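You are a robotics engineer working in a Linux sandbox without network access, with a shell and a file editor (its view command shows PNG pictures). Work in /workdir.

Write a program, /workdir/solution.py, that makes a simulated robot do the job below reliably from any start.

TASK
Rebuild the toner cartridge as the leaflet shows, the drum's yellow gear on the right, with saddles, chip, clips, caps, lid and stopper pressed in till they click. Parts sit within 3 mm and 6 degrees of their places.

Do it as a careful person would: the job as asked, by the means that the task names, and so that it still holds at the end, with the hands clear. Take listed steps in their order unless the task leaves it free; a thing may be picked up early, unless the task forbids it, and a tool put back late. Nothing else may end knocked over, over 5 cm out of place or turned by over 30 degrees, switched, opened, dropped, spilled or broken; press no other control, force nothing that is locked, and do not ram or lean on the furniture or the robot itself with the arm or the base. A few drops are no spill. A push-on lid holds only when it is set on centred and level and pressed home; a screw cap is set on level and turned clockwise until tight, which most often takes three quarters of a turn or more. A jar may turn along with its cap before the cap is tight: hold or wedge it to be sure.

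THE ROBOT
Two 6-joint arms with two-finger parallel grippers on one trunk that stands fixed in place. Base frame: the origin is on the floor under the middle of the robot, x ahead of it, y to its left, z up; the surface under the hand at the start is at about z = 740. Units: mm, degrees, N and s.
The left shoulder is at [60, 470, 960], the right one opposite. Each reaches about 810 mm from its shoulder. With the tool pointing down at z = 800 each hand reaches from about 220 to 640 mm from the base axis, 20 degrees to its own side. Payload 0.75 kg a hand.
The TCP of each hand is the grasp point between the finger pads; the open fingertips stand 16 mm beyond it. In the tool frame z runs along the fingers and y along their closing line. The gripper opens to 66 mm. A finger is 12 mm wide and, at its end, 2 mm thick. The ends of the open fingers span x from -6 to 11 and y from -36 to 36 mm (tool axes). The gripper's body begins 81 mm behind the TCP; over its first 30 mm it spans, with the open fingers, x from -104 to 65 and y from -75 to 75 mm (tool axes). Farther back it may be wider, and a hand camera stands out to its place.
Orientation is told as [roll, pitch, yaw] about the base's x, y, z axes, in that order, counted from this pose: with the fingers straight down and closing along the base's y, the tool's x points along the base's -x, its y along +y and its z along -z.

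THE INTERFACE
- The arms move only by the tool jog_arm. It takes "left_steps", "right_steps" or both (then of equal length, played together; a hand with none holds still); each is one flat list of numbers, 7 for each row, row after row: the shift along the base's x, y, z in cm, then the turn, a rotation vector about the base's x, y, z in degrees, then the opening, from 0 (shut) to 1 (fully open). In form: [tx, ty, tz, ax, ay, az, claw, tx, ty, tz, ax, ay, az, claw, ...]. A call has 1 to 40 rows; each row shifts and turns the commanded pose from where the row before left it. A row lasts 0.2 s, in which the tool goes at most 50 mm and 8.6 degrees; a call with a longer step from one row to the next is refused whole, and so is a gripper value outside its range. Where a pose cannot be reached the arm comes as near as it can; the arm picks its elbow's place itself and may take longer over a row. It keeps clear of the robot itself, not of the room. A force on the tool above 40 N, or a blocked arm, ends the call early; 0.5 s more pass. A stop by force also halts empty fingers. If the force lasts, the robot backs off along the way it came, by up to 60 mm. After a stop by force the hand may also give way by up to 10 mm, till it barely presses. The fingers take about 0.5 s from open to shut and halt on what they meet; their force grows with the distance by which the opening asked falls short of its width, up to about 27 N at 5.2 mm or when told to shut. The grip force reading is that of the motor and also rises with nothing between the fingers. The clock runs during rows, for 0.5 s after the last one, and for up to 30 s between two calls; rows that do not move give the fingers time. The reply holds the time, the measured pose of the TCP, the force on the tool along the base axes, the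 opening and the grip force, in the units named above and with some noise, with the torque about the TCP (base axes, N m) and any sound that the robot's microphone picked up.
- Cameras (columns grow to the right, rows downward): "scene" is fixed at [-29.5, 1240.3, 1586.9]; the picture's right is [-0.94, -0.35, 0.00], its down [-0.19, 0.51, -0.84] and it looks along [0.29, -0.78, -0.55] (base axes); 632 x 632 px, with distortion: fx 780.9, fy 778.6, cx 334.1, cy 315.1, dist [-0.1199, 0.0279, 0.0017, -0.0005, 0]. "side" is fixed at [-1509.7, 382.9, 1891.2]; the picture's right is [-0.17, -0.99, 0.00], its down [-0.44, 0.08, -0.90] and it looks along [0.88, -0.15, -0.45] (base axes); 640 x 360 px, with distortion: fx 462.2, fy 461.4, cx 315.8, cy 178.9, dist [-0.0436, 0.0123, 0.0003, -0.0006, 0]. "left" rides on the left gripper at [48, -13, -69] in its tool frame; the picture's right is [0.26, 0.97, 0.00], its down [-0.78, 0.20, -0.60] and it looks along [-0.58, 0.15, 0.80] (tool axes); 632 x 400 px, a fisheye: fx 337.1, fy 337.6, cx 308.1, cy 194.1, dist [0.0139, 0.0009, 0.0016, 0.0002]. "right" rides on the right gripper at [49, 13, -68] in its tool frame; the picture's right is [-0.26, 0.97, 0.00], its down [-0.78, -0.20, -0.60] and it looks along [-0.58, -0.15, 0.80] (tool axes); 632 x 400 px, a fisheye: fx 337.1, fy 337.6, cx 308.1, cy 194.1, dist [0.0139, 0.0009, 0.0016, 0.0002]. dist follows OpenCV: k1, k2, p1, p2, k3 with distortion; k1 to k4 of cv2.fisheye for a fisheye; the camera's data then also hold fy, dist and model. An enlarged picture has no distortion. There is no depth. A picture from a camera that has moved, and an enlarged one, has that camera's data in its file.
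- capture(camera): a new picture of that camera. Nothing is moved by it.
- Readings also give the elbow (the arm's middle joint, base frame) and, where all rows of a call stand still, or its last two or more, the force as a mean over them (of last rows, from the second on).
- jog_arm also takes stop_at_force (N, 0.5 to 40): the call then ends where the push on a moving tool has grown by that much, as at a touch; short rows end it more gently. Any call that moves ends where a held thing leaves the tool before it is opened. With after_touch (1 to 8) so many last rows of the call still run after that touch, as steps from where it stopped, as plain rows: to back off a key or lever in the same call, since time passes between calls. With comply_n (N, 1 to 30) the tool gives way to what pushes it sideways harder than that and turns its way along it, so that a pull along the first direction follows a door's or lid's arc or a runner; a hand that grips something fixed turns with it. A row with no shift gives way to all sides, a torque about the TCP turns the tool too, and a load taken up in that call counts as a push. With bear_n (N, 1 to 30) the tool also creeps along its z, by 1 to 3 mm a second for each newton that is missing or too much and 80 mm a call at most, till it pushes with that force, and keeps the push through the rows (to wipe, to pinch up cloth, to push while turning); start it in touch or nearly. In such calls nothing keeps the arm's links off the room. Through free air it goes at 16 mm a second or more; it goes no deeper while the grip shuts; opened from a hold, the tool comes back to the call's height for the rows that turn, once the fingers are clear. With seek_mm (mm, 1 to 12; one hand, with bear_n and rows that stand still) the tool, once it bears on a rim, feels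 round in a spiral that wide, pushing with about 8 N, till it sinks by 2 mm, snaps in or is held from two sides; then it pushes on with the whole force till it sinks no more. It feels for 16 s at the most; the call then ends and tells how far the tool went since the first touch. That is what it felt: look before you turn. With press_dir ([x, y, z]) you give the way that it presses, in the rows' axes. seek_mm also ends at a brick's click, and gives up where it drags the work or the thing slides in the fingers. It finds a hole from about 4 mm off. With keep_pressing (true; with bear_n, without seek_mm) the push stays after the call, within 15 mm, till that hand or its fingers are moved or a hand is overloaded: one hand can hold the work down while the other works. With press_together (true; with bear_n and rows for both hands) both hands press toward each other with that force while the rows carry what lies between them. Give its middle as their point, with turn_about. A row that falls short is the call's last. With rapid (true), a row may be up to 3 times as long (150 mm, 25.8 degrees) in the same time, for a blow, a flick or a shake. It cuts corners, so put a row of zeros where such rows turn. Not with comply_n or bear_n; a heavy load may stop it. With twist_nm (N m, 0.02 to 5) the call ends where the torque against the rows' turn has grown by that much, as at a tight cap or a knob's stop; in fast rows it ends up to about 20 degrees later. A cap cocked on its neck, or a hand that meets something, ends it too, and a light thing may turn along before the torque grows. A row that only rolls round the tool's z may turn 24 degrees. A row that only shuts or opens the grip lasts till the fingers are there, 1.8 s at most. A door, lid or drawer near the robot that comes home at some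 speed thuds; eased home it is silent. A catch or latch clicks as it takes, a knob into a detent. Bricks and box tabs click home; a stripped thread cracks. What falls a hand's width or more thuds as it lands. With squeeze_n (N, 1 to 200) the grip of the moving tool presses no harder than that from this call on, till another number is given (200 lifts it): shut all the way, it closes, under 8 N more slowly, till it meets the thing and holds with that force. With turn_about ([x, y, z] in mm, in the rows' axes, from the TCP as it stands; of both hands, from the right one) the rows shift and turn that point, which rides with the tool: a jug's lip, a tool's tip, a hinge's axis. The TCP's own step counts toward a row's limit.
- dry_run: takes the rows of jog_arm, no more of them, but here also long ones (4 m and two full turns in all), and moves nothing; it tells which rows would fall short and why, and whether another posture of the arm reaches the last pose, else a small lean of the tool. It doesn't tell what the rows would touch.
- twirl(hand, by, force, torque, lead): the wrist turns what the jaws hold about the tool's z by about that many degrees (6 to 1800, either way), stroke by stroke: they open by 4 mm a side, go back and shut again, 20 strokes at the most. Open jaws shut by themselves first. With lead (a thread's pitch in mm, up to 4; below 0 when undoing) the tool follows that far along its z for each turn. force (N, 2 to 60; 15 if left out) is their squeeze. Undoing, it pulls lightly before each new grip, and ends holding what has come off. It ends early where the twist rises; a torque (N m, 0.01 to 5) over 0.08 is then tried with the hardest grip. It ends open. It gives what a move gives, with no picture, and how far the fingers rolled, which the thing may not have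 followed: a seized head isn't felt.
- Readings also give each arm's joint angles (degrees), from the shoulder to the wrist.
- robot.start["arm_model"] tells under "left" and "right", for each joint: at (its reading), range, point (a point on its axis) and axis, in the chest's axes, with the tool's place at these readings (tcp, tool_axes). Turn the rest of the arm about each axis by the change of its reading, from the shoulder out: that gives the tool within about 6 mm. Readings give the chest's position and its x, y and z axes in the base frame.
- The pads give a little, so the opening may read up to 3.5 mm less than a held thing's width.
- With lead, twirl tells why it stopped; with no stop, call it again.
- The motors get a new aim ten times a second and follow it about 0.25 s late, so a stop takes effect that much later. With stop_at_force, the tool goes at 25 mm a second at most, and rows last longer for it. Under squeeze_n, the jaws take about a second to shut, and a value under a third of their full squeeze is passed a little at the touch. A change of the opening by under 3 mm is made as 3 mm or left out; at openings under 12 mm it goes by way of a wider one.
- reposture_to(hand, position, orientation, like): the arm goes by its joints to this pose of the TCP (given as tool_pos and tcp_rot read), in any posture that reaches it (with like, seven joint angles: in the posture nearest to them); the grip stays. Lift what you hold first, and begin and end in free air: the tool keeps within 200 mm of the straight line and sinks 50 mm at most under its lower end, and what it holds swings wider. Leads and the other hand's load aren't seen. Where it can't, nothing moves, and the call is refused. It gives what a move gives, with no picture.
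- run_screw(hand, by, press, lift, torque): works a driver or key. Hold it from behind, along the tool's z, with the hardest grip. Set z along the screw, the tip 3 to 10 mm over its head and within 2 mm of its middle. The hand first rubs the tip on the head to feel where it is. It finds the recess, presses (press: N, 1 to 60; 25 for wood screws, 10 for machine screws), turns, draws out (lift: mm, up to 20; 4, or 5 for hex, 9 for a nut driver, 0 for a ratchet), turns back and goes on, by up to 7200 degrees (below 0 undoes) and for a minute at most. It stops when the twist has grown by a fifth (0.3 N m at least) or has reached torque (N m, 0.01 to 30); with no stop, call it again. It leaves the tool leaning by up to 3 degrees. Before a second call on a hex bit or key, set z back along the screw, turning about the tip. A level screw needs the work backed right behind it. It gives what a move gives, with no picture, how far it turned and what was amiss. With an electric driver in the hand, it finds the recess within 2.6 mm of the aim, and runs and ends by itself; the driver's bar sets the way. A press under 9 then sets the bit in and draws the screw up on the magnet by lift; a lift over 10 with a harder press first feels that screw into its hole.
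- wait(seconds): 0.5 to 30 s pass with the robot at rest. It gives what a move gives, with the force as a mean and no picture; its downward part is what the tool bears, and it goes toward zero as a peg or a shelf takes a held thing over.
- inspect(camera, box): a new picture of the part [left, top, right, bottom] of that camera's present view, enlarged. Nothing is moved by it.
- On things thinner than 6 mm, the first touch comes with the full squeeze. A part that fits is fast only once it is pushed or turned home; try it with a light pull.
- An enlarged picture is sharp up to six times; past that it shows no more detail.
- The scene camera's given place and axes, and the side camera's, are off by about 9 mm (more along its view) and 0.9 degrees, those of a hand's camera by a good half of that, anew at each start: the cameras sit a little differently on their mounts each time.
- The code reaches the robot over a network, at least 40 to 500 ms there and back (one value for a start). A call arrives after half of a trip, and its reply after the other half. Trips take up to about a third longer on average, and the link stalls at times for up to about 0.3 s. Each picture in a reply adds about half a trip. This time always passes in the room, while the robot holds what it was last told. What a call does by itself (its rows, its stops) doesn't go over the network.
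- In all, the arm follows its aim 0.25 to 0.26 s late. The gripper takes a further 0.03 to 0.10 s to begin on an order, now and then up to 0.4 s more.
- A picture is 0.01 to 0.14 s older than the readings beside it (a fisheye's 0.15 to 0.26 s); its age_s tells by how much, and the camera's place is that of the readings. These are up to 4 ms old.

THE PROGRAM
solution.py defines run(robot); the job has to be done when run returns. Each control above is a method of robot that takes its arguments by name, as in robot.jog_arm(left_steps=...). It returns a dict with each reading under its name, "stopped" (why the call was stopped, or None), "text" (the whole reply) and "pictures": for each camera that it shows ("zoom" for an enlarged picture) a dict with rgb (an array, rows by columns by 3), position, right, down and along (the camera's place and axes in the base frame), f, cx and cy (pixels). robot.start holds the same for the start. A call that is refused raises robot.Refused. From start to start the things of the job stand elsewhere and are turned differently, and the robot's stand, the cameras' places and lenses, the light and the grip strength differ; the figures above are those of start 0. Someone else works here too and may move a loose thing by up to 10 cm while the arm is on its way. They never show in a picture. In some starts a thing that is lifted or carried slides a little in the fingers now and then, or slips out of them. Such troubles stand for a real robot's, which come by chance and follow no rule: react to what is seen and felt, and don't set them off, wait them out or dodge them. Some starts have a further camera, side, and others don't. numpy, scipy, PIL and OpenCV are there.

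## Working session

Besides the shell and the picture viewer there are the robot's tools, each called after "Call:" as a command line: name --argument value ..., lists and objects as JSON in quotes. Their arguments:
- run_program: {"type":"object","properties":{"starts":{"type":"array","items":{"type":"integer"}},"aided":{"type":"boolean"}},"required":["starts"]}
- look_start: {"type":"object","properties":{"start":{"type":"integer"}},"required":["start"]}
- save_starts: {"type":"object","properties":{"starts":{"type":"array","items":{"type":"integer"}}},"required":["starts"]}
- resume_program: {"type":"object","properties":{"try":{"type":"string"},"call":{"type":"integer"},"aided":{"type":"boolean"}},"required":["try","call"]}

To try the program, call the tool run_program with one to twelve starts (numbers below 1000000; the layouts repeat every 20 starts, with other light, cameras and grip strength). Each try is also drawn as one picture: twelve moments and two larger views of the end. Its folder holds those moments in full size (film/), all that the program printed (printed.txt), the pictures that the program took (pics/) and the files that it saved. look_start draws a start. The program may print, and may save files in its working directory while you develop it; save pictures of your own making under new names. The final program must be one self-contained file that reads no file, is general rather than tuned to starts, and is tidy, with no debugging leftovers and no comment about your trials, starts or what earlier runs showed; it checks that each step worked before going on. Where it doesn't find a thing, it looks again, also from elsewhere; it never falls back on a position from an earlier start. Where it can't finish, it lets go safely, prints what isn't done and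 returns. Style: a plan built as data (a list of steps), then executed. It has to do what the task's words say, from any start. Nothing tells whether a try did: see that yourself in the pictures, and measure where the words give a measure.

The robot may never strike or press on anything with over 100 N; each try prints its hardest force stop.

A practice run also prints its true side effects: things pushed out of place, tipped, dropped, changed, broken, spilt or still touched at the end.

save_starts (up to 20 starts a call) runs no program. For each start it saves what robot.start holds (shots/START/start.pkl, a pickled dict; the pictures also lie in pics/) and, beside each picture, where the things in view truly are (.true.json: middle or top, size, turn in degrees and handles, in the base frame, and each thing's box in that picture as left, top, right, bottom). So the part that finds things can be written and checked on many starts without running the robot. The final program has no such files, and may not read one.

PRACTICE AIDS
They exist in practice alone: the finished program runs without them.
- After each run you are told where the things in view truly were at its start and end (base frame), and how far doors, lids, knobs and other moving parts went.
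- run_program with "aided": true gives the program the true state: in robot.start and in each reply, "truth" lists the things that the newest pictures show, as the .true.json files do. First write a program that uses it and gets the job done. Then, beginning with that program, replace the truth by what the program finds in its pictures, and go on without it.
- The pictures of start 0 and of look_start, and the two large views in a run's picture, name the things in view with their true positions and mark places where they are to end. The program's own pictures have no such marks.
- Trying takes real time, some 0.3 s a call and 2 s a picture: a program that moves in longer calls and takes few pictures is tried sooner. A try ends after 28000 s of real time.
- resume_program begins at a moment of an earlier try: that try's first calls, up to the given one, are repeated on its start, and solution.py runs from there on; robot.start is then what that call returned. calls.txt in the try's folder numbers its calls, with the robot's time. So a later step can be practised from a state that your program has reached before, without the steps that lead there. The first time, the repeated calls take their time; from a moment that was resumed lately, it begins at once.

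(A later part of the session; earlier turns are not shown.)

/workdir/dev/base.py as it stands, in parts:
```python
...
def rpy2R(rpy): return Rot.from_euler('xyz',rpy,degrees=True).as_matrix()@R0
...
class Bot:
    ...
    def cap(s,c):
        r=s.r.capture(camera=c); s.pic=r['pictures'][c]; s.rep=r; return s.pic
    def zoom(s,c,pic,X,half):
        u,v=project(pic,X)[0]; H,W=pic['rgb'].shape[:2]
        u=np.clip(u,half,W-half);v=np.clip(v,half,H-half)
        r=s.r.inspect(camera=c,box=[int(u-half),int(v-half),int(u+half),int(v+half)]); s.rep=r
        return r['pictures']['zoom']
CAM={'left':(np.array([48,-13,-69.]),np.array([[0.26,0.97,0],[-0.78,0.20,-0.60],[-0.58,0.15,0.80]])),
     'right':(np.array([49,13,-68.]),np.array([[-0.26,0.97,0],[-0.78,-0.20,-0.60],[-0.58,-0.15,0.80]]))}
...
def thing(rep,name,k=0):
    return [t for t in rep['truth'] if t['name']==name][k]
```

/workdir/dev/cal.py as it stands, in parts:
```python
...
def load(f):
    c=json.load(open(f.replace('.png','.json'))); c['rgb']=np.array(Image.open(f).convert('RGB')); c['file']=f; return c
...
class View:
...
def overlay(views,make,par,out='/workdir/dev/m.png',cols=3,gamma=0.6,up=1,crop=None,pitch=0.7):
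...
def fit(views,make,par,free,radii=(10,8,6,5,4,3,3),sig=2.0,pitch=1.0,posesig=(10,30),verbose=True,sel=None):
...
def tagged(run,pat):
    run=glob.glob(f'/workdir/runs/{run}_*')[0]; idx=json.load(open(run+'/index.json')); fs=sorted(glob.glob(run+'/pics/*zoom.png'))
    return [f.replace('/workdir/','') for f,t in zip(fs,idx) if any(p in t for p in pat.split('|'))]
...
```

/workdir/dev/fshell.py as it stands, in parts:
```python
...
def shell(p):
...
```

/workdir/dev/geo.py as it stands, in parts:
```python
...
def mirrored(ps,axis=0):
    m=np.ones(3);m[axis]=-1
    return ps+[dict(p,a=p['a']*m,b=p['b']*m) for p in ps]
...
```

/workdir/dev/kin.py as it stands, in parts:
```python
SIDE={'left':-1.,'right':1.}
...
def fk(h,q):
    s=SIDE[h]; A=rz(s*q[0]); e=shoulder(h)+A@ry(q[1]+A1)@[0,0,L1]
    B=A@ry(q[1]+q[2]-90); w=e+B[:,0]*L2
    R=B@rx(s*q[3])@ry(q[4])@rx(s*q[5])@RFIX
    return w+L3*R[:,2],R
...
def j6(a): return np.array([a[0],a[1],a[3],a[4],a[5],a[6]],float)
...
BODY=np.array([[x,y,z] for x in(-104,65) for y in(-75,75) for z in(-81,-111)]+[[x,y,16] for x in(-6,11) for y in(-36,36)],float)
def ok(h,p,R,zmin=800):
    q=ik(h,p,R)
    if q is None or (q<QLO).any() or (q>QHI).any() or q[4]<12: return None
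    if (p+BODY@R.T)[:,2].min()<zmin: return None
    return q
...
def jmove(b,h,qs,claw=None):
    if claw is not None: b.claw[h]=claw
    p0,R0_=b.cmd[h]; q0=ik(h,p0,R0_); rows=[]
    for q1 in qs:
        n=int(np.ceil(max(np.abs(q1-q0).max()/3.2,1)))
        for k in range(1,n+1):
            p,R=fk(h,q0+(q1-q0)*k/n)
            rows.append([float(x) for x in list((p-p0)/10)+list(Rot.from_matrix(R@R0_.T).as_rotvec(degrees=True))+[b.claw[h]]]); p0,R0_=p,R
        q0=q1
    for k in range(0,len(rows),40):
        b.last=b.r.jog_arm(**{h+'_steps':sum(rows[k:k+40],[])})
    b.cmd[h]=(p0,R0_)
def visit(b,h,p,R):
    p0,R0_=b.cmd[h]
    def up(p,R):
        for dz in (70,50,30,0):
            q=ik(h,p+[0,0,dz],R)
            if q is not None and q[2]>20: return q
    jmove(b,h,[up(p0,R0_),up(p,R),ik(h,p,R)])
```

View /workdir/start0/pics/000_scene.png

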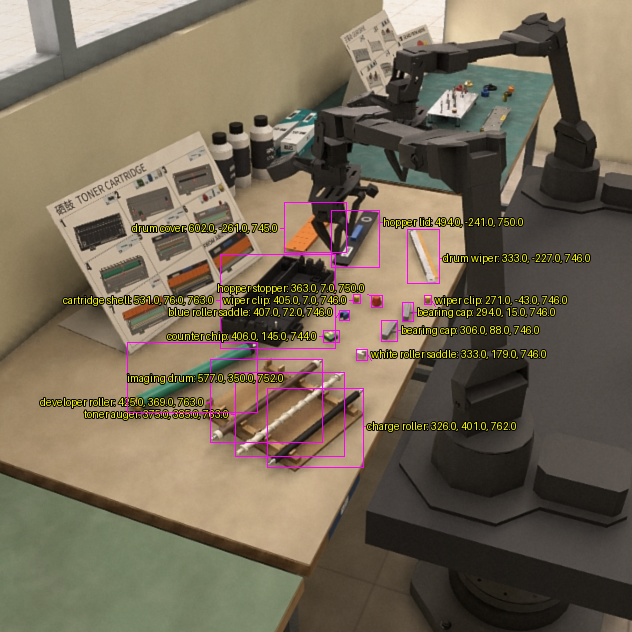

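```bash
cd /workdir; cat dev/fshell.py dev/ffing.py dev/ffing0.py dev/photo.py dev/t1.py dev/sheet.py; ls runs; python3 -c "
import pickle
d=pickle.load(open('dev/shell.pkl','rb')); print(type(d), d[0] if isinstance(d,tuple) else d.keys())"
```

```text
exec(open('/workdir/dev/cal.py').read())
par=dict(W=132,Y0=-58,Y1=58,fz=4,fw=-55,fh=20,ex=122.5,ty=-35,th=37,tc=31,ch=2,ay=-15,aw=4,az=23,by=6,bw=3,bz=21,ty1=20,dy0=20,dy1=23,dh=30,hx=129,by1=55,
 pegx=127.5,peg1=-26.7,peg2=13.7,pegr=2.2,pegr2=1.7,pegz=43,gx=118,gy=39,gw=3,gz=12,gh=21,gc=16,gch=2,px=112.5,py=-46,pw=6,ph=27,pinr=2.5,pinz=35,pinz2=38.5,pinr2=1.5,
 sx=109,sy=-26,sw=6.5,sl=7.5,st=2,sh=7,cx=-71,cy=-67,cw=10.5,cl=4.5,ct=2,chh=12,cb=3,cbw=15,cby=-74.6,ribh=0.8,ribw=0.7,rib0=16,rib=32.2,z0=0)
def shell(p):
    globals().update({'_'+k:v for k,v in p.items()}); g=type('P',(),p)
    def tower(x0,x1,y0,y1,c0,c1,zc,zt): return [prism(0,x0,x1,[(y0,g.fz),(y1,g.fz),(y1,zc),(y1-c1,zt),(y0+c0,zt),(y0,zc)])]
    def frame(x,y,w,l,t,z0,z1): 
        wall=lambda c,h,k:[(c+k*h,z0),(c+k*(h+t),z0),(c+k*(h+t),z1),(c+k*(h+g.fl),z1),(c+k*h,z1-g.fd)]
        return [prism(1,y-l-t,y+l+t,wall(x,w,k)) for k in(-1,1)]+[prism(0,x-w,x+w,wall(y,l,k)) for k in(-1,1)]
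    end=[box(g.ex,g.W,g.fw,g.ty,g.fz,g.fh)]+tower(g.ex,g.W,g.ty,g.ay-g.aw,0,g.ch,g.tc,g.th)+tower(g.ex,g.W,g.ay+g.aw,g.by-g.bw,g.ch,g.ch,g.tc,g.th)+tower(g.ex,g.W,g.by+g.bw,g.ty1,g.ch,0,g.tc,g.th)+[box(g.ex,g.W,g.ty1,g.dy0,g.fz,g.lz)]
    end+=[box(g.ex,g.W,g.ay-g.aw,g.ay+g.aw,g.fz,g.az),box(g.ex,g.W,g.by-g.bw,g.by+g.bw,g.fz,g.bz),box(g.hx,g.W,g.dy0,g.Y1,g.fz,g.dh)]
    end+=tower(g.gx,g.hx,g.dy1,g.gy-g.gw,0,g.gch,g.gc,g.gh)+tower(g.gx,g.hx,g.gy+g.gw,g.by1,g.gch,0,g.gc,g.gh)+[box(g.gx,g.hx,g.gy-g.gw,g.gy+g.gw,g.fz,g.gz)]
    end+=[rod(2,g.th,g.pegz,g.pegr,(g.pegx,y),g.pegr2,12) for y in (g.peg1,g.peg2)]
    end+=[box(g.px-g.pw,g.px+g.pw,g.py-g.pw,g.py+g.pw,g.fz,g.ph),rod(2,g.ph,g.pinz,g.pinr,(g.px,g.py),n=12),rod(2,g.pinz,g.pinz2,g.pinr,(g.px,g.py),g.pinr2,12)]
    end+=frame(g.sx,g.sy,g.sw,g.sl,g.st,g.fz,g.sh)
    end+=[box(g.rib0+k*g.rib-g.ribw,g.rib0+k*g.rib+g.ribw,g.fw,g.dy0,g.fz,g.fz+g.ribh) for k in range(3)]
    return mirrored(end)+[box(-g.W,g.W,g.Y0,g.Y1,g.z0,g.fz),box(-g.W,g.W,g.Y0,g.fw,g.fz,g.fh),box(-g.hx,g.hx,g.dy0,g.dy1,g.fz,g.dh),box(-g.hx,g.hx,g.by1,g.Y1,g.fz,g.dh),
       box(g.cx-g.cbw,g.cx+g.cbw,g.cby,g.Y0,g.z0,g.cb)]+frame(g.cx,g.cy,g.cw,g.cl,g.ct,g.cb,g.chh)
if __name__=='__main__':
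    p0,vp=pickle.load(open('dev/shell.pkl','rb')); par.update(p0)
    if 'fl' not in p0: par.update(fl=1.2,fd=2,ty1=16,lz=30,ribw=0.7,dy0=19.5,Y1=57.6,sw=6.5,sl=7.5,st=2.4,cw=10.5,cl=4.5,ct=2.8,cb=3,pinr=2.4,pinr2=1.5,pinz=38.5,pinz2=41,gz=13,gc=21,z0=0.5)
    views=[View(f,*vp[f]) for f in vp]; S=Solid(shell(par))
    for f in tagged('008','chippocket|endL|endR'):
        if f not in vp:
            v=mkview(f,rz(-91),np.array([452,20,740.])+rz(-91)@[0,9.5,0]); print(f,coarse(v,S)); views.append(v)
    free=[k for k in par if k not in('W','z0')]
    par=fit(views,shell,par,[],radii=(10,8,6,4))
    par=fit(views,shell,par,free,radii=(8,6,6,5,4,3,3))
    pickle.dump((par,{v.c['file']:(v.R,v.p) for v in views}),open('dev/shell.pkl','wb'))
    overlay([views[k] for k in (9,10,12,14,15,16)],shell,par,gamma=0.5,up=0.85)
exec(open('/workdir/dev/cal.py').read())
par=dict(xa=3.5,za=16,xb=-4.2,zb=14,xc=19,xd=-17,t0=1.6,tc=14,td=14,ti=0,xh=-1.5,zh=-2,xh1=9,xh2=-9,g0=0,gap=66)
def fingers(p):
    g=type('P',(),p); y=g.gap/2+g.g0
    f=[loft([(g.xa,y,g.za),(g.xb,y+g.ti*(16-g.zb)/41,g.zb),(g.xb,y+g.t0,g.zb),(g.xa,y+g.t0,g.za)],[(g.xc,y+g.ti,-25),(g.xd,y+g.ti,-25),(g.xd,y+g.td,-25),(g.xc,y+g.tc,-25)])]
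    a=np.array([(g.xh1,y+g.ti-.1,-25),(g.xh,y+g.ti*(16-g.zh)/41-.1,g.zh),(g.xh2,y+g.ti-.1,-25)])
    return mirrored(f+[dict(a=a,b=a-[0,1,0],mark='open')],1)
def toolview(f,h):
    c,A=CAM[h]; return View(f,Rot.from_matrix(A).as_matrix(),c.copy())
sel=lambda P:P[:,2]>-23
if __name__=='__main__':
    idx=json.load(open(glob.glob('runs/010*/index.json')[0])); views=[]
    for h in('left','right'):
        vs=[]
        for f,t in zip(tagged('010','own'+h),[t for t in idx if 'own'+h in t]):
            v=toolview(f,h); v.extra={'gap':float(t.split()[1])}; v.group=h; vs.append(v)
        if h=='left': vs[0].p=vs[0].p+[4,-3.3,-4]
        print(coarse(vs[0],Solid(fingers(par)),reach=60,rolls=(-1,0,1),scales=(.94,.97,1,1.03,1.06)),vs[0].p)
        for v in vs: v.R,v.p=vs[0].R,vs[0].p
        views+=vs
    par=fit(views,fingers,par,[],radii=(16,12,10),sel=sel,posesig=(.3,10),pitch=.5)
    par=fit(views,fingers,par,[k for k in par if k not in('gap','xa','za')],radii=(16,14,12,10,8,6,5,4,3),sel=sel,posesig=(.1,10),sig=4,pitch=.5)
    for v in views[::4]: print(v.p-CAM[v.group][0],Rot.from_matrix(toolview(v.c['file'],v.group).R.T@v.R).as_rotvec(degrees=True))
    pickle.dump(par,open('dev/fing.pkl','wb'))
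    overlay([views[k] for k in(0,2,3,4,5,6)],fingers,par,gamma=0.6,up=0.8)
exec(open('/workdir/dev/cal.py').read())
from scipy.optimize import least_squares
def toolview(f,h):
    c,A=CAM[h]; A=Rot.from_matrix(A).as_matrix()
    return View(f,A,c.copy())
fs=tagged('010','ownleft'); vs=[toolview(f,'left') for f in fs]; gaps=[65.9,40,20.2,0]
obs={'A':(1,[(388,1184),(812,1171),(1244,1162)]),'B':(1,[(373,1213),(796,1204),(1230,1195)]),'H':(1,[(408,1256),(826,1246),(1252,1236)]),
'Al':(-1,[(100,1117),(636,1131),(1156,1144)]),'Hl':(-1,[(65,1186),(608,1203)]),'K':(-1,[None,(520,1275),(1097,1297),(1677,1310)])}
for n,(s,o) in obs.items():
    f=lambda X:np.concatenate([vs[k].uv(np.array([X])+[0,s*gaps[k]/2,0])[0]-(np.array(uv)-[474*k,948])/0.75 for k,uv in enumerate(o) if uv])
    r=least_squares(f,[0,0,0.]); print(n,r.x.round(1),np.abs(r.fun).max().round(1))
# side view: intersect with plane
for f,rpy,pos,pts,ax,val in (('051',(0.5,-0.5,0.1),(379.8,-132,884.6),[(647,108),(679,99),(650,300),(637,345),(665,380),(850,268),(852,290),(684,152),(819,298),(700,425),(840,355)],1,15),
   ('065',(0.6,-1.3,-90.1),(380,-131.8,884.3),[(731,557),(737,556),(798,632),(858,672),(910,730),(925,770),(868,790)],0,12)):
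    c=load(f'runs/010_start16/pics/{f}_zoom.png'); R=rpy2R(rpy); eye=R.T@(np.array(c['position'])-pos)
    for u,v in pts:
        u=(u%474)/0.75;v=(v%474)/0.75; d=R.T@camR(c).T@[(u-c['cx'])/c['f'],(v-c['cy'])/c['f'],1]
        print(f,(eye+d*(val*np.sign(eye[ax])-eye[ax])/d[ax]).round(1))
c=load('runs/010_start16/pics/050_zoom.png'); R=rpy2R((0.5,-0.5,0.1)); eye=R.T@(np.array(c['position'])-(379.8,-132,884.6))
for u,v,yy in [(185,212,15),(150,398,0),(158,370,0),(175,370,0),(194,342,65),(258,312,65),(210,392,65),(300,333,0),(318,340,0),(410,365,0),(440,395,0),(400,400,0)]:
    u/=0.75;v/=0.75; d=R.T@camR(c).T@[(u-c['cx'])/c['f'],(v-c['cy'])/c['f'],1]; print((eye+d*(yy-eye[1])/d[1]).round(1))
def viewpose2(h,X,v,dist,zmin):
    v=np.array(v,float);v/=np.linalg.norm(v); c,A=CAM[h]; best=None
    for ang in (20,28,36,46,56):
        d=np.array([-np.sin(np.radians(ang)),0.27*np.sin(np.radians(ang))*np.sign(-c[1]),np.cos(np.radians(ang))]); d/=np.linalg.norm(d)
        Ra=Rot.align_vectors([v],[d])[0].as_matrix()
        for a in range(0,360,10):
            R=Rot.from_rotvec(v*np.radians(a)).as_matrix()@Ra; p=np.asarray(X,float)-R@(c+d*dist)
            q=ok(h,p,R,zmin); B=p+BODY@R.T
            if q is None or B[:,0].max()>620 or B[:,0].min()<190: continue
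            cost=abs(q[3])+0.3*abs(q[5])+2*max(0,50-q[2])+0.5*abs(q[4]-80)+ang
            if best is None or cost<best[0]: best=(cost,p,R,q)
    return best
def session(b,views):
    park={'left':np.array([300,420,980.]),'right':np.array([300,-420,980.])}
    visit(b,'right',park['right'],rpy2R([0,0,0])); prev='left'; plan=[]; index=[]
    for tag,X,v,dist,half in views:
        opts=[(r[0],h,r) for h in('left','right') for r in [viewpose2(h,X,v,dist,800)] if r]
        if not opts: print('no',tag,np.round(v,1)); continue
        _,h,r=min(opts,key=lambda o:o[0]); plan.append((h,tag,X,r,half))
    for h,tag,X,r,half in sorted(plan,key=lambda o:o[0]):
        if h!=prev: visit(b,prev,park[prev],rpy2R([0,0,0])); prev=h
        visit(b,h,r[1],r[2]); b.r.wait(seconds=0.5)
        pic=b.cap(h); b.zoom(h,pic,X,half); index.append(tag)
    json.dump(index,open('index.json','w'))
def dirn(az,el): return np.array([np.cos(np.radians(az))*np.cos(np.radians(el)),np.sin(np.radians(az))*np.cos(np.radians(el)),-np.sin(np.radians(el))])
def run(robot):
    b=Bot(robot); idx=[]; log=open('log.txt','w')
    def own(h,tag):
        for g in (1,0.6,0.3,0):
            b.move(h,*b.cmd[h],claw=g); b.move(h,*b.cmd[h]); b.cap(h); robot.inspect(camera=h,box=[158,30,458,330]); idx.append('own%s %.1f'%(h,b.last[h+'_finger_gap']))
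    visit(b,'right',np.array([330,-250,900.]),rpy2R([0,0,0])); visit(b,'left',np.array([330,250,900.]),rpy2R([0,25,0]))
    own('left',''); own('right','')
    b.move('left',*b.cmd['left'],claw=1); b.move('right',*b.cmd['right'],claw=0.45)
    P=np.array([380,-130,880.])
    r=viewpose2('left',P+[0,0,50],dirn(-90,8),300,800); visit(b,'left',r[1],r[2])
    for rpy in ((0,0,0),(0,0,90),(0,0,-90),(0,0,45),(0,0,180),(60,0,0),(60,0,20)):
        R=rpy2R(rpy); visit(b,'right',P,R); robot.wait(seconds=0.5); log.write(b.last['text']+'\n')
        pic=b.cap('left'); b.zoom('left',pic,P-R[:,2]*70,150); idx.append('far %s'%(rpy,)); b.zoom('left',pic,P-R[:,2]*25,65); idx.append('near %s'%(rpy,))
    json.dump(idx,open('index.json','w'))
import sys,glob,json,numpy as np
from PIL import Image, ImageDraw
run=glob.glob(f'/workdir/runs/{sys.argv[1]}_*')[0]; idx=json.load(open(run+'/index.json')); fs=sorted(glob.glob(run+'/pics/*zoom.png'))
cols=int(sys.argv[2]); gam=float(sys.argv[3]); crop=int(sys.argv[4]); ims=[]
for pat in sys.argv[5:]:
  for f,t in zip(fs,idx):
    if pat in t:
        a=(np.asarray(Image.open(f).convert('RGB'))/255.)**gam*255; o=(632-crop)//2
        i=Image.fromarray(a[o:o+crop,o:o+crop].astype('uint8')); ImageDraw.Draw(i).text((3,3),f.split('/')[-1][:3]+' '+t,fill=(255,0,255)); ims.append(i)
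M=Image.new('RGB',(crop*cols,crop*((len(ims)+cols-1)//cols)))
for k,i in enumerate(ims): M.paste(i,((k%cols)*crop,(k//cols)*crop))
M.save('/workdir/dev/m.png')
002_start1
003_start0
004_start0
005_start0
006_start0
007_start16
008_start16
009_start16
010_start16
<class 'tuple'> {'W': 132, 'Y0': np.float64(-60.78684578840179), 'Y1': np.float64(58.27729333689496), 'fz': np.float64(3.9502126488659792), 'fw': np.float64(-58.133311562097305), 'fh': np.float64(21.667176650438495), 'ex': np.float64(121.94779457547315), 'ty': np.float64(-36.951852451670504), 'th': np.float64(40.0286627406239), 'tc': np.float64(36.92606555291157), 'ch': np.float64(1.9683627219613535), 'ay': np.float64(-16.890716790939837), 'aw': np.float64(4.408569993919848), 'az': np.float64(27.950524584851827), 'by': np.float64(4.164567269047929), 'bw': np.float64(3.397714742791014), 'bz': np.float64(23.9161722057448), 'ty1': np.float64(16.68723340745388), 'dy0': np.float64(20.130524147531677), 'dy1': np.float64(22.05336873638101), 'dh': np.float64(31.95177416464468), 'hx': np.float64(128.90269063453107), 'by1': np.float64(55.24306008587826), 'pegx': np.float64(127.54415826461886), 'peg1': np.float64(-28.889459640911458), 'peg2': np.float64(12.221129996929646), 'pegr': np.float64(2.2664252816137958), 'pegr2': np.float64(1.3799490759232975), 'pegz': np.float64(47.041205737981144), 'gx': np.float64(117.4004661863969), 'gy': np.float64(39.24258688609946), 'gw': np.float64(3.377491898132951), 'gz': np.float64(12.821044372254562), 'gh': np.float64(23.969585943414863), 'gc': np.float64(20.059597200176512), 'gch': np.float64(2.4611931707874004), 'px': np.float64(112.03968874378259), 'py': np.float64(-48.50408459792274), 'pw': np.float64(6.165242396020742), 'ph': np.float64(29.675567749539162), 'pinr': np.float64(2.077445674639932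), 'pinz': np.float64(39.35641773951203), 'pinz2': np.float64(41.105413157814134), 'pinr2': np.float64(1.8671386344788337), 'sx': np.float64(107.94388876897348), 'sy': np.float64(-27.94049231462363), 'sw': np.float64(6.273954818408946), 'sl': np.float64(7.2749456986891765), 'st': np.float64(2.5965570442301353), 'sh': np.float64(8.980442216066772), 'cx': np.float64(-69.8437039060449), 'cy': np.float64(-69.04597399944838), 'cw': np.float64(10.310106006967304), 'cl': np.float64(4.283136468729947), 'ct': np.float64(3.0675132338935227), 'chh': np.float64(11.919980216750586), 'cb': np.float64(3.7720972063447378), 'cbw': np.float64(16.07326271406516), 'cby': np.float64(-77.10599759862178), 'ribh': np.float64(0.9878148843797521), 'ribw': np.float64(0.00014009886856985884), 'rib0': np.float64(16.099335465539), 'rib': np.float64(32.16504668741897), 'z0': 0.5, 'fl': np.float64(0.9792553165993589), 'fd': np.float64(1.6165081594390072), 'lz': np.float64(29.94439531102404)}
```

View /workdir/start0/pics/000_left.png

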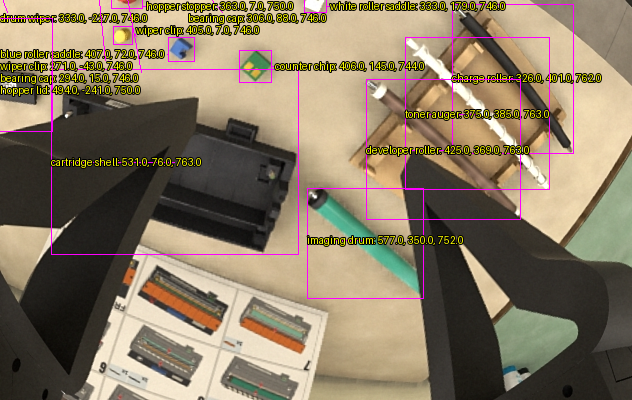

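```bash
cd /workdir; cat > dev/t2.py <<'EOF'
def run(robot):
    b=Bot(robot); rng=np.random.default_rng(robot.start['left_joint angles'][0].__hash__()%1000); data=[]
    sh=thing(robot.start,'cartridge shell'); X=np.array(sh['centre'],float)
    park={'left':np.array([280,430,980.]),'right':np.array([280,-430,980.])}
    visit(b,'right',park['right'],rpy2R([0,0,0]))
    for h in('left','right'):
        c,A=CAM[h]; qs=[]
        while len(qs)<14:
            p=np.array([rng.uniform(280,580),X[1]-SIDE[h]*rng.uniform(-120,260),rng.uniform(840,930)])
            a=rng.uniform(0,2*np.pi); R=Rot.from_rotvec(np.radians(rng.uniform(0,42))*np.array([np.cos(a),np.sin(a),0])).as_matrix()@rpy2R([0,0,rng.uniform(-180,180)])
            q=ok(h,p,R,815); B=p+BODY@R.T
            if q is None or q[2]<40 or abs(q[5])>150 or q[4]>112 or B[:,0].max()>600 or B[:,0].min()<200: continue
            v=A@(R.T@(X-p)-c)
            if np.linalg.norm(v)>300 or v[2]<0 or not -0.45<v[1]/v[2]<0.05 or abs(v[0]/v[2])>0.4: continue
            qs.append(q)
        qs.sort(key=lambda q:q[5])
        for q in qs:
            p,R=fk(h,q); visit(b,h,p,R)
            for k in range(2):
                s=rng.choice([-1.,1.],6) if k==0 else -s
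                w=np.array([1.5,2.8,2.8,2,2.5,2])*s
                jmove(b,h,[q-w,q-w,q-w,q-w,q-w*0.75,q-w*0.5,q-w*0.25,q]); q0=j6(b.last[h+'_joint angles'])
                b.last=robot.wait(seconds=1.0); q1=j6(b.last[h+'_joint angles'])
                pic=b.cap(h); z=b.zoom(h,pic,X,190)
                data.append(dict(h=h,cmd=q,s=s,q0=q0,q1=q1,pos=b.last[h+'_tool_pos'],rot=b.last[h+'_tcp_rot'],force=b.last[h+'_contact_force'],text=b.last['text']))
        visit(b,h,park[h],rpy2R([0,0,0]))
    pickle.dump((sh,data),open('data.pkl','wb'))
EOF
cat dev/base.py dev/kin.py dev/t2.py > solution.py
```

```text
(no output)
```

Call:
run_program --starts '[16,3,5]' --aided true

```text
start 16: the program crashed; ended at 101 s after 49 calls; force stops 0; side effects: none; picture: runs/011_start16/film.png
truly, at the start (base frame, mm): cartridge shell middle [452.0, 20.0, 763.0], turned -91.0 degrees; charge roller middle [311.0, 276.0, 762.0], turned -71.0 degrees; toner auger middle [360.0, 292.0, 763.0], turned -71.0 degrees; developer roller middle [409.0, 309.0, 763.0], turned -71.0 degrees; imaging drum middle [459.0, 326.0, 768.0], turned -71.0 degrees; drum wiper middle [341.0, -397.0, 746.0], turned 29.0 degrees; drum cover middle [503.0, -320.0, 745.0], turned -90.0 degrees; white roller saddle middle [307.0, 114.0, 746.0], turned 85.0 degrees; wiper clip middle [423.0, -208.0, 746.0], turned 97.0 degrees; bearing cap middle [318.0, -42.0, 746.0], turned 168.0 degrees; blue roller saddle middle [332.0, 46.0, 746.0], turned -117.0 degrees; wiper clip middle [345.0, -162.0, 746.0], turned 109.0 degrees; bearing cap middle [258.0, -93.0, 750.0], turned -28.0 degrees; counter chip middle [262.0, -16.0, 744.0], turned 178.0 degrees; hopper lid middle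 [574.0, -284.0, 750.0], turned 87.0 degrees; hopper stopper middle [335.0, -242.0, 750.0], turned -112.0 degrees
truly, at the end (base frame, mm): cartridge shell middle [452.0, 20.0, 763.0], turned -91.0 degrees; charge roller middle [311.0, 276.0, 762.0], turned -71.0 degrees; toner auger middle [360.0, 292.0, 763.0], turned -71.0 degrees; developer roller middle [409.0, 309.0, 763.0], turned -71.0 degrees; imaging drum middle [459.0, 326.0, 768.0], turned -71.0 degrees; drum wiper middle [341.0, -397.0, 746.0], turned 29.0 degrees; drum cover middle [503.0, -320.0, 745.0], turned -90.0 degrees; white roller saddle middle [307.0, 114.0, 746.0], turned 85.0 degrees; wiper clip middle [423.0, -208.0, 746.0], turned 97.0 degrees; bearing cap middle [318.0, -42.0, 746.0], turned 168.0 degrees; blue roller saddle middle [332.0, 46.0, 746.0], turned -117.0 degrees; wiper clip middle [345.0, -162.0, 746.0], turned 109.0 degrees; bearing cap middle [258.0, -93.0, 750.0], turned -28.0 degrees; counter chip middle [262.0, -16.0, 744.0], turned 178.0 degrees; hopper lid middle [574.0, -284.0, 750.0], turned 87.0 degrees; hopper stopper middle [335.0, -242.0, 750.0], turned -112.0 degrees
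Traceback (most recent call last):
  File "solution.py", line 131, in run
    jmove(b,h,[q-w,q-w,q-w,q-w,q-w*0.75,q-w*0.5,q-w*0.25,q]); q0=j6(b.last[h+'_joint angles'])
    ~~~~~^^^^^^^^^^^^^^^^^^^^^^^^^^^^^^^^^^^^^^^^^^^^^^^^^^^
  File "solution.py", line 101, in jmove
    b.last=b.r.jog_arm(**{h+'_steps':sum(rows[k:k+40],[])})
           ~~~~~~~~~~~^^^^^^^^^^^^^^^^^^^^^^^^^^^^^^^^^^^^^
Refused: row 1 steps farther than a row can; nothing moved

start 3: the program crashed; ended at 49 s after 22 calls; force stops 0; side effects: none; picture: runs/011_start3/film.png
truly, at the start (base frame, mm): cartridge shell middle [531.0, 5.0, 763.0], turned -87.0 degrees; charge roller middle [461.0, 291.0, 762.0], turned -70.0 degrees; toner auger middle [510.0, 309.0, 763.0], turned -70.0 degrees; developer roller middle [559.0, 327.0, 763.0], turned -70.0 degrees; imaging drum middle [608.0, 344.0, 768.0], turned -70.0 degrees; drum wiper middle [404.0, -422.0, 746.0], turned 106.0 degrees; drum cover middle [693.0, -427.0, 745.0], turned 119.0 degrees; white roller saddle middle [353.0, 20.0, 746.0], turned -63.0 degrees; wiper clip middle [403.0, -63.0, 746.0], turned -89.0 degrees; bearing cap middle [314.0, 129.0, 746.0], turned -42.0 degrees; blue roller saddle middle [428.0, 136.0, 747.0], turned -103.0 degrees; wiper clip middle [419.0, -99.0, 746.0], turned -146.0 degrees; bearing cap middle [363.0, -97.0, 746.0], turned -8.0 degrees; counter chip middle [389.0, 31.0, 751.0], turned -97.0 degrees; hopper lid middle [510.0, -310.0, 750.0], turned -90.0 degrees; hopper stopper middle [442.0, -266.0, 750.0], turned 72.0 degrees
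truly, at the end (base frame, mm): cartridge shell middle [531.0, 5.0, 763.0], turned -87.0 degrees; charge roller middle [461.0, 291.0, 762.0], turned -70.0 degrees; toner auger middle [510.0, 309.0, 763.0], turned -70.0 degrees; developer roller middle [559.0, 327.0, 763.0], turned -70.0 degrees; imaging drum middle [608.0, 344.0, 768.0], turned -70.0 degrees; drum wiper middle [404.0, -422.0, 746.0], turned 106.0 degrees; drum cover middle [693.0, -427.0, 745.0], turned 119.0 degrees; white roller saddle middle [353.0, 20.0, 746.0], turned -63.0 degrees; wiper clip middle [403.0, -63.0, 746.0], turned -89.0 degrees; bearing cap middle [314.0, 129.0, 746.0], turned -42.0 degrees; blue roller saddle middle [428.0, 136.0, 747.0], turned -103.0 degrees; wiper clip middle [419.0, -99.0, 746.0], turned -146.0 degrees; bearing cap middle [363.0, -97.0, 746.0], turned -8.0 degrees; counter chip middle [389.0, 31.0, 751.0], turned -97.0 degrees; hopper lid middle [510.0, -310.0, 750.0], turned -90.0 degrees; hopper stopper middle [442.0, -266.0, 750.0], turned 72.0 degrees
Traceback (most recent call last):
  File "solution.py", line 131, in run
    jmove(b,h,[q-w,q-w,q-w,q-w,q-w*0.75,q-w*0.5,q-w*0.25,q]); q0=j6(b.last[h+'_joint angles'])
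    ~~~~~^^^^^^^^^^^^^^^^^^^^^^^^^^^^^^^^^^^^^^^^^^^^^^^^^^^
  File "solution.py", line 101, in jmove
    b.last=b.r.jog_arm(**{h+'_steps':sum(rows[k:k+40],[])})
           ~~~~~~~~~~~^^^^^^^^^^^^^^^^^^^^^^^^^^^^^^^^^^^^^
Refused: row 1 steps farther than a row can; nothing moved

start 5: the program crashed; ended at 41 s after 22 calls; force stops 0; side effects: none; picture: runs/011_start5/film.png
truly, at the start (base frame, mm): cartridge shell middle [464.0, -24.0, 763.0], turned -84.0 degrees; charge roller middle [371.0, 257.0, 762.0], turned -86.0 degrees; toner auger middle [423.0, 261.0, 763.0], turned -86.0 degrees; developer roller middle [475.0, 264.0, 763.0], turned -86.0 degrees; imaging drum middle [527.0, 267.0, 768.0], turned -86.0 degrees; drum wiper middle [334.0, -360.0, 746.0], turned -90.0 degrees; drum cover middle [542.0, -319.0, 745.0], turned -111.0 degrees; white roller saddle middle [271.0, 96.0, 746.0], turned -162.0 degrees; wiper clip middle [349.0, -80.0, 746.0], turned -97.0 degrees; bearing cap middle [271.0, 5.0, 746.0], turned -54.0 degrees; blue roller saddle middle [291.0, -42.0, 746.0], turned -87.0 degrees; wiper clip middle [411.0, -185.0, 746.0], turned 174.0 degrees; bearing cap middle [329.0, -166.0, 746.0], turned 94.0 degrees; counter chip middle [355.0, 37.0, 744.0], turned -174.0 degrees; hopper lid middle [390.0, -378.0, 750.0], turned -93.0 degrees; hopper stopper middle [282.0, -107.0, 750.0], turned -51.0 degrees
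truly, at the end (base frame, mm): cartridge shell middle [464.0, -24.0, 763.0], turned -84.0 degrees; charge roller middle [371.0, 257.0, 762.0], turned -86.0 degrees; toner auger middle [423.0, 261.0, 763.0], turned -86.0 degrees; developer roller middle [475.0, 264.0, 763.0], turned -86.0 degrees; imaging drum middle [527.0, 267.0, 768.0], turned -86.0 degrees; drum wiper middle [334.0, -360.0, 746.0], turned -90.0 degrees; drum cover middle [542.0, -319.0, 745.0], turned -111.0 degrees; white roller saddle middle [271.0, 96.0, 746.0], turned -162.0 degrees; wiper clip middle [349.0, -80.0, 746.0], turned -97.0 degrees; bearing cap middle [271.0, 5.0, 746.0], turned -54.0 degrees; blue roller saddle middle [291.0, -42.0, 746.0], turned -87.0 degrees; wiper clip middle [411.0, -185.0, 746.0], turned 174.0 degrees; bearing cap middle [329.0, -166.0, 746.0], turned 94.0 degrees; counter chip middle [355.0, 37.0, 744.0], turned -174.0 degrees; hopper lid middle [390.0, -378.0, 750.0], turned -93.0 degrees; hopper stopper middle [282.0, -107.0, 750.0], turned -51.0 degrees
Traceback (most recent call last):
  File "solution.py", line 131, in run
    jmove(b,h,[q-w,q-w,q-w,q-w,q-w*0.75,q-w*0.5,q-w*0.25,q]); q0=j6(b.last[h+'_joint angles'])
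    ~~~~~^^^^^^^^^^^^^^^^^^^^^^^^^^^^^^^^^^^^^^^^^^^^^^^^^^^
  File "solution.py", line 101, in jmove
    b.last=b.r.jog_arm(**{h+'_steps':sum(rows[k:k+40],[])})
           ~~~~~~~~~~~^^^^^^^^^^^^^^^^^^^^^^^^^^^^^^^^^^^^^
Refused: row 1 steps farther than a row can; nothing moved
```

```bash
ls /workdir/runs
```

```text
002_start1
003_start0
004_start0
005_start0
006_start0
007_start16
008_start16
009_start16
010_start16
011_start16
011_start3
011_start5
```

```bash
cd /workdir; python3 - <<'EOF'
s=open('dev/kin.py').read()
s=s.replace("n=int(np.ceil(max(np.abs(q1-q0).max()/3.2,1)))","dq=np.abs(q1-q0); n=int(np.ceil(max(dq.max()/3.2,np.hypot(dq[1]+dq[2]+dq[4],dq[0]+dq[3]+dq[5])/8,(dq[0]+dq[1]+dq[2])/4.5,1)))")
open('dev/kin.py','w').write(s)
EOF
cat dev/base.py dev/kin.py dev/t2.py > solution.py
```

```text
(no output)
```

Call:
run_program --starts '[16,3,5]' --aided true

```text
start 16: the program ran to its end; ended at 507 s after 259 calls; force stops 0; side effects: none; picture: runs/012_start16/film.png
truly, at the start (base frame, mm): cartridge shell middle [452.0, 20.0, 763.0], turned -91.0 degrees; charge roller middle [311.0, 276.0, 762.0], turned -71.0 degrees; toner auger middle [360.0, 292.0, 763.0], turned -71.0 degrees; developer roller middle [409.0, 309.0, 763.0], turned -71.0 degrees; imaging drum middle [459.0, 326.0, 768.0], turned -71.0 degrees; drum wiper middle [341.0, -397.0, 746.0], turned 29.0 degrees; drum cover middle [503.0, -320.0, 745.0], turned -90.0 degrees; white roller saddle middle [307.0, 114.0, 746.0], turned 85.0 degrees; wiper clip middle [423.0, -208.0, 746.0], turned 97.0 degrees; bearing cap middle [318.0, -42.0, 746.0], turned 168.0 degrees; blue roller saddle middle [332.0, 46.0, 746.0], turned -117.0 degrees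; wiper clip middle [345.0, -162.0, 746.0], turned 109.0 degrees; bearing cap middle [258.0, -93.0, 750.0], turned -28.0 degrees; counter chip middle [262.0, -16.0, 744.0], turned 178.0 degrees; hopper lid middle [574.0, -284.0, 750.0], turned 87.0 degrees; hopper stopper middle [335.0, -242.0, 750.0], turned -112.0 degrees
truly, at the end (base frame, mm): cartridge shell middle [452.0, 20.0, 763.0], turned -91.0 degrees; charge roller middle [311.0, 276.0, 762.0], turned -71.0 degrees; toner auger middle [360.0, 292.0, 763.0], turned -71.0 degrees; developer roller middle [409.0, 309.0, 763.0], turned -71.0 degrees; imaging drum middle [459.0, 326.0, 768.0], turned -71.0 degrees; drum wiper middle [341.0, -397.0, 746.0], turned 29.0 degrees; drum cover middle [503.0, -320.0, 745.0], turned -90.0 degrees; white roller saddle middle [307.0, 114.0, 746.0], turned 85.0 degrees; bearing cap middle [318.0, -42.0, 746.0], turned 168.0 degrees; blue roller saddle middle [332.0, 46.0, 746.0], turned -117.0 degrees; wiper clip middle [345.0, -162.0, 746.0], turned 109.0 degrees; bearing cap middle [258.0, -93.0, 750.0], turned -28.0 degrees; counter chip middle [262.0, -16.0, 744.0], turned 178.0 degrees; hopper lid middle [574.0, -284.0, 750.0], turned 87.0 degrees; hopper stopper middle [335.0, -242.0, 750.0], turned -112.0 degrees; roller rest middle [386.0, 301.0, 754.0], turned -71.0 degrees

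start 3: the program ran to its end; ended at 453 s after 258 calls; force stops 0; side effects: none; picture: runs/012_start3/film.png
truly, at the start (base frame, mm): cartridge shell middle [531.0, 5.0, 763.0], turned -87.0 degrees; charge roller middle [461.0, 291.0, 762.0], turned -70.0 degrees; toner auger middle [510.0, 309.0, 763.0], turned -70.0 degrees; developer roller middle [559.0, 327.0, 763.0], turned -70.0 degrees; imaging drum middle [608.0, 344.0, 768.0], turned -70.0 degrees; drum wiper middle [404.0, -422.0, 746.0], turned 106.0 degrees; drum cover middle [693.0, -427.0, 745.0], turned 119.0 degrees; white roller saddle middle [353.0, 20.0, 746.0], turned -63.0 degrees; wiper clip middle [403.0, -63.0, 746.0], turned -89.0 degrees; bearing cap middle [314.0, 129.0, 746.0], turned -42.0 degrees; blue roller saddle middle [428.0, 136.0, 747.0], turned -103.0 degrees; wiper clip middle [419.0, -99.0, 746.0], turned -146.0 degrees; bearing cap middle [363.0, -97.0, 746.0], turned -8.0 degrees; counter chip middle [389.0, 31.0, 751.0], turned -97.0 degrees; hopper lid middle [510.0, -310.0, 750.0], turned -90.0 degrees; hopper stopper middle [442.0, -266.0, 750.0], turned 72.0 degrees
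truly, at the end (base frame, mm): cartridge shell middle [531.0, 5.0, 763.0], turned -87.0 degrees; charge roller middle [461.0, 291.0, 762.0], turned -70.0 degrees; toner auger middle [510.0, 309.0, 763.0], turned -70.0 degrees; developer roller middle [559.0, 327.0, 763.0], turned -70.0 degrees; imaging drum middle [608.0, 344.0, 768.0], turned -70.0 degrees; drum wiper middle [404.0, -422.0, 746.0], turned 106.0 degrees; drum cover middle [693.0, -427.0, 745.0], turned 119.0 degrees; white roller saddle middle [353.0, 20.0, 746.0], turned -63.0 degrees; wiper clip middle [403.0, -63.0, 746.0], turned -89.0 degrees; bearing cap middle [314.0, 129.0, 746.0], turned -42.0 degrees; blue roller saddle middle [428.0, 136.0, 747.0], turned -103.0 degrees; wiper clip middle [419.0, -99.0, 746.0], turned -146.0 degrees; bearing cap middle [363.0, -97.0, 746.0], turned -8.0 degrees; counter chip middle [389.0, 31.0, 751.0], turned -97.0 degrees; hopper lid middle [510.0, -310.0, 750.0], turned -90.0 degrees; hopper stopper middle [442.0, -266.0, 750.0], turned 72.0 degrees

start 5: the program ran to its end; ended at 428 s after 259 calls; force stops 0; side effects: none; picture: runs/012_start5/film.png
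truly, at the start (base frame, mm): cartridge shell middle [464.0, -24.0, 763.0], turned -84.0 degrees; charge roller middle [371.0, 257.0, 762.0], turned -86.0 degrees; toner auger middle [423.0, 261.0, 763.0], turned -86.0 degrees; developer roller middle [475.0, 264.0, 763.0], turned -86.0 degrees; imaging drum middle [527.0, 267.0, 768.0], turned -86.0 degrees; drum wiper middle [334.0, -360.0, 746.0], turned -90.0 degrees; drum cover middle [542.0, -319.0, 745.0], turned -111.0 degrees; white roller saddle middle [271.0, 96.0, 746.0], turned -162.0 degrees; wiper clip middle [349.0, -80.0, 746.0], turned -97.0 degrees; bearing cap middle [271.0, 5.0, 746.0], turned -54.0 degrees; blue roller saddle middle [291.0, -42.0, 746.0], turned -87.0 degrees; wiper clip middle [411.0, -185.0, 746.0], turned 174.0 degrees; bearing cap middle [329.0, -166.0, 746.0], turned 94.0 degrees; counter chip middle [355.0, 37.0, 744.0], turned -174.0 degrees; hopper lid middle [390.0, -378.0, 750.0], turned -93.0 degrees; hopper stopper middle [282.0, -107.0, 750.0], turned -51.0 degrees
truly, at the end (base frame, mm): cartridge shell middle [464.0, -24.0, 763.0], turned -84.0 degrees; charge roller middle [371.0, 257.0, 762.0], turned -86.0 degrees; toner auger middle [423.0, 261.0, 763.0], turned -86.0 degrees; developer roller middle [475.0, 264.0, 763.0], turned -86.0 degrees; imaging drum middle [527.0, 267.0, 768.0], turned -86.0 degrees; drum wiper middle [334.0, -360.0, 746.0], turned -90.0 degrees; drum cover middle [542.0, -319.0, 745.0], turned -111.0 degrees; white roller saddle middle [271.0, 96.0, 746.0], turned -162.0 degrees; wiper clip middle [349.0, -80.0, 746.0], turned -97.0 degrees; bearing cap middle [271.0, 5.0, 746.0], turned -54.0 degrees; blue roller saddle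 middle [291.0, -42.0, 746.0], turned -87.0 degrees; wiper clip middle [411.0, -185.0, 746.0], turned 174.0 degrees; bearing cap middle [329.0, -166.0, 746.0], turned 94.0 degrees; counter chip middle [355.0, 37.0, 744.0], turned -174.0 degrees; hopper lid middle [390.0, -378.0, 750.0], turned -93.0 degrees; hopper stopper middle [282.0, -107.0, 750.0], turned -51.0 degrees
```

```bash
ls /workdir/runs | tail -3
```

```text
012_start16
012_start3
012_start5
```

```bash
cd /workdir; python3 dev/sheet.py 010 4 0.45 632 own; python3 -c "
from PIL import Image
i=Image.open('/workdir/dev/m.png'); i.resize((i.width*3//4,i.height*3//4),Image.LANCZOS).save('/workdir/dev/m.png')"
```

```text
(no output)
```

View /workdir/dev/m.png

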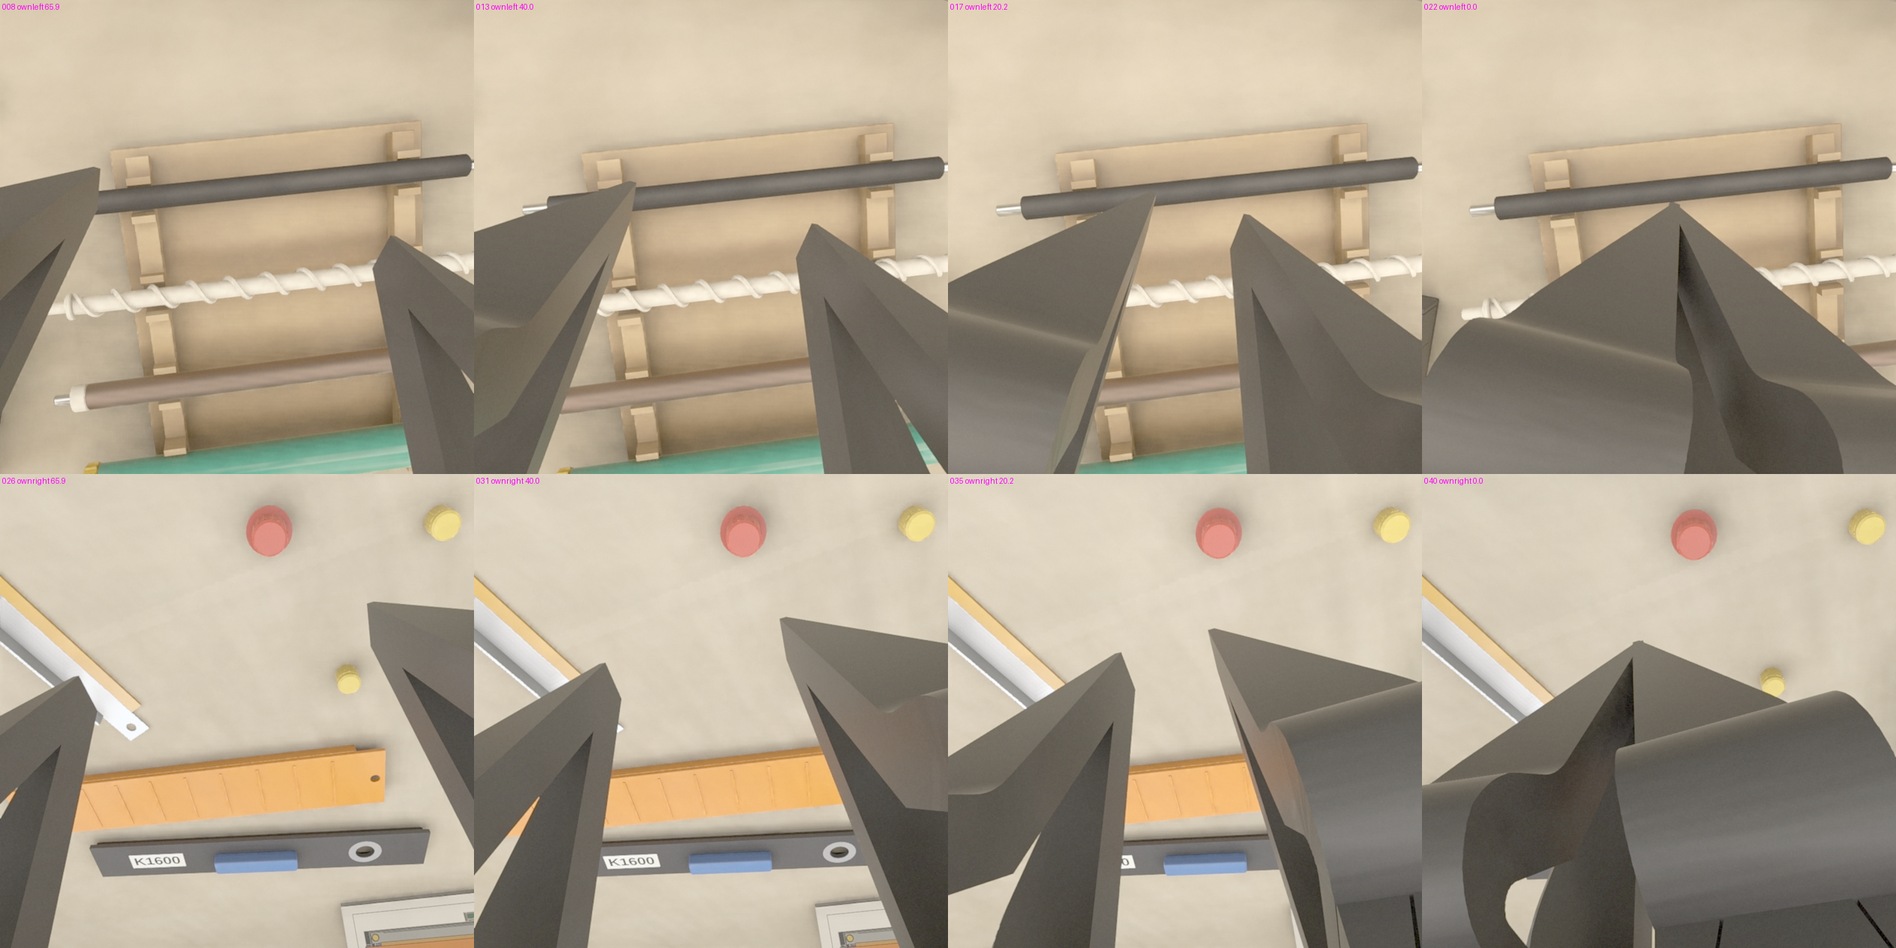

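```bash
cd /workdir; export OMP_NUM_THREADS=1 OPENBLAS_NUM_THREADS=1; cat > dev/ffing.py <<'EOF'
exec(open('/workdir/dev/cal.py').read())
par=dict(xa=3.5,za=16,ya=0,xb=-4.2,zb=14,yb=0,xc=19,yc=17,xk=-17,yk=0,xd=3.5,yd=1.6,zd=16,gap=66)
def fingers(p):
    g=type('P',(),p); y=g.gap/2
    a=np.array([(g.xc,y+g.yc,-20),(g.xd,y+g.yd,g.zd),(g.xa,y+g.ya,g.za),(g.xb,y+g.yb,g.zb),(g.xk,y+g.yk,-20)])
    return mirrored([dict(a=a,b=a+[1,0,0],mark='open')],1)
def toolview(f,h):
    c,A=CAM[h]; return View(f,Rot.from_matrix(A).as_matrix(),c.copy())
if __name__=='__main__':
    idx=json.load(open(glob.glob('runs/010*/index.json')[0])); views=[]
    # hand-picked corners to start from
    pts={'left':{'D':[(1,0,392,235),(1,1,815,224),(-1,0,93,167),(-1,1,628,181)],'A':[(1,0,388,237),(1,1,811,225),(-1,0,100,169),(-1,1,636,184)],'B':[(1,0,373,266),(1,1,796,257),(-1,0,100,197),(-1,1,631,211)]}}
    for h in('left','right'):
        vs=[]
        for f,t in zip(tagged('010','own'+h),[t for t in idx if 'own'+h in t]):
            v=toolview(f,h); v.extra={'gap':float(t.split()[1])}; v.group=h; vs.append(v)
        vs=vs[:2]
        vs[0].p=vs[0].p+{'left':[4.4,-2.7,-3],'right':[-2.2,2.9,-7.6]}[h]
        for v in vs: v.R,v.p=vs[0].R,vs[0].p
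        views+=vs
    par.update(xc=17,yc=12,xk=-15,yk=0)
    par=fit(views,fingers,par,['yc','xk'],radii=(30,24,20,16,12,10),posesig=(.05,.5),pitch=.4,sig=10)
    par=fit(views,fingers,par,[k for k in par if k not in('gap','xa','za')],radii=(16,14,12,10,8,6,5,4,3),posesig=(.1,10),sig=3,pitch=.3)
    for v in views[::2]: print(v.p-CAM[v.group][0],Rot.from_matrix(toolview(v.c['file'],v.group).R.T@v.R).as_rotvec(degrees=True))
    pickle.dump(par,open('dev/fing.pkl','wb'))
    overlay(views,fingers,par,gamma=0.6,up=1,cols=2)
EOF
python3 dev/ffing.py
```

```text
median res 1.72 inl 0.24
yc=5.18, xk=-10.11
median res 0.12 inl 0.98
ya=0.18, xb=-5.98(±0.3), zb=15.16(±0.5), yb=-0.08, xc=11.91(±0.3), yc=16.14(±0.4), xk=-17.36(±0.5), yk=3.10, xd=3.57(±0.4), yd=1.58(±0.3), zd=16.27(±0.9)
[ 4.12658018 -2.47978164 -3.31598071] [-0.19818173  0.59094087 -0.20119663]
[-3.30511181  1.69997372 -9.47948738] [ 0.63023751  0.61469557 -0.04352493]
```

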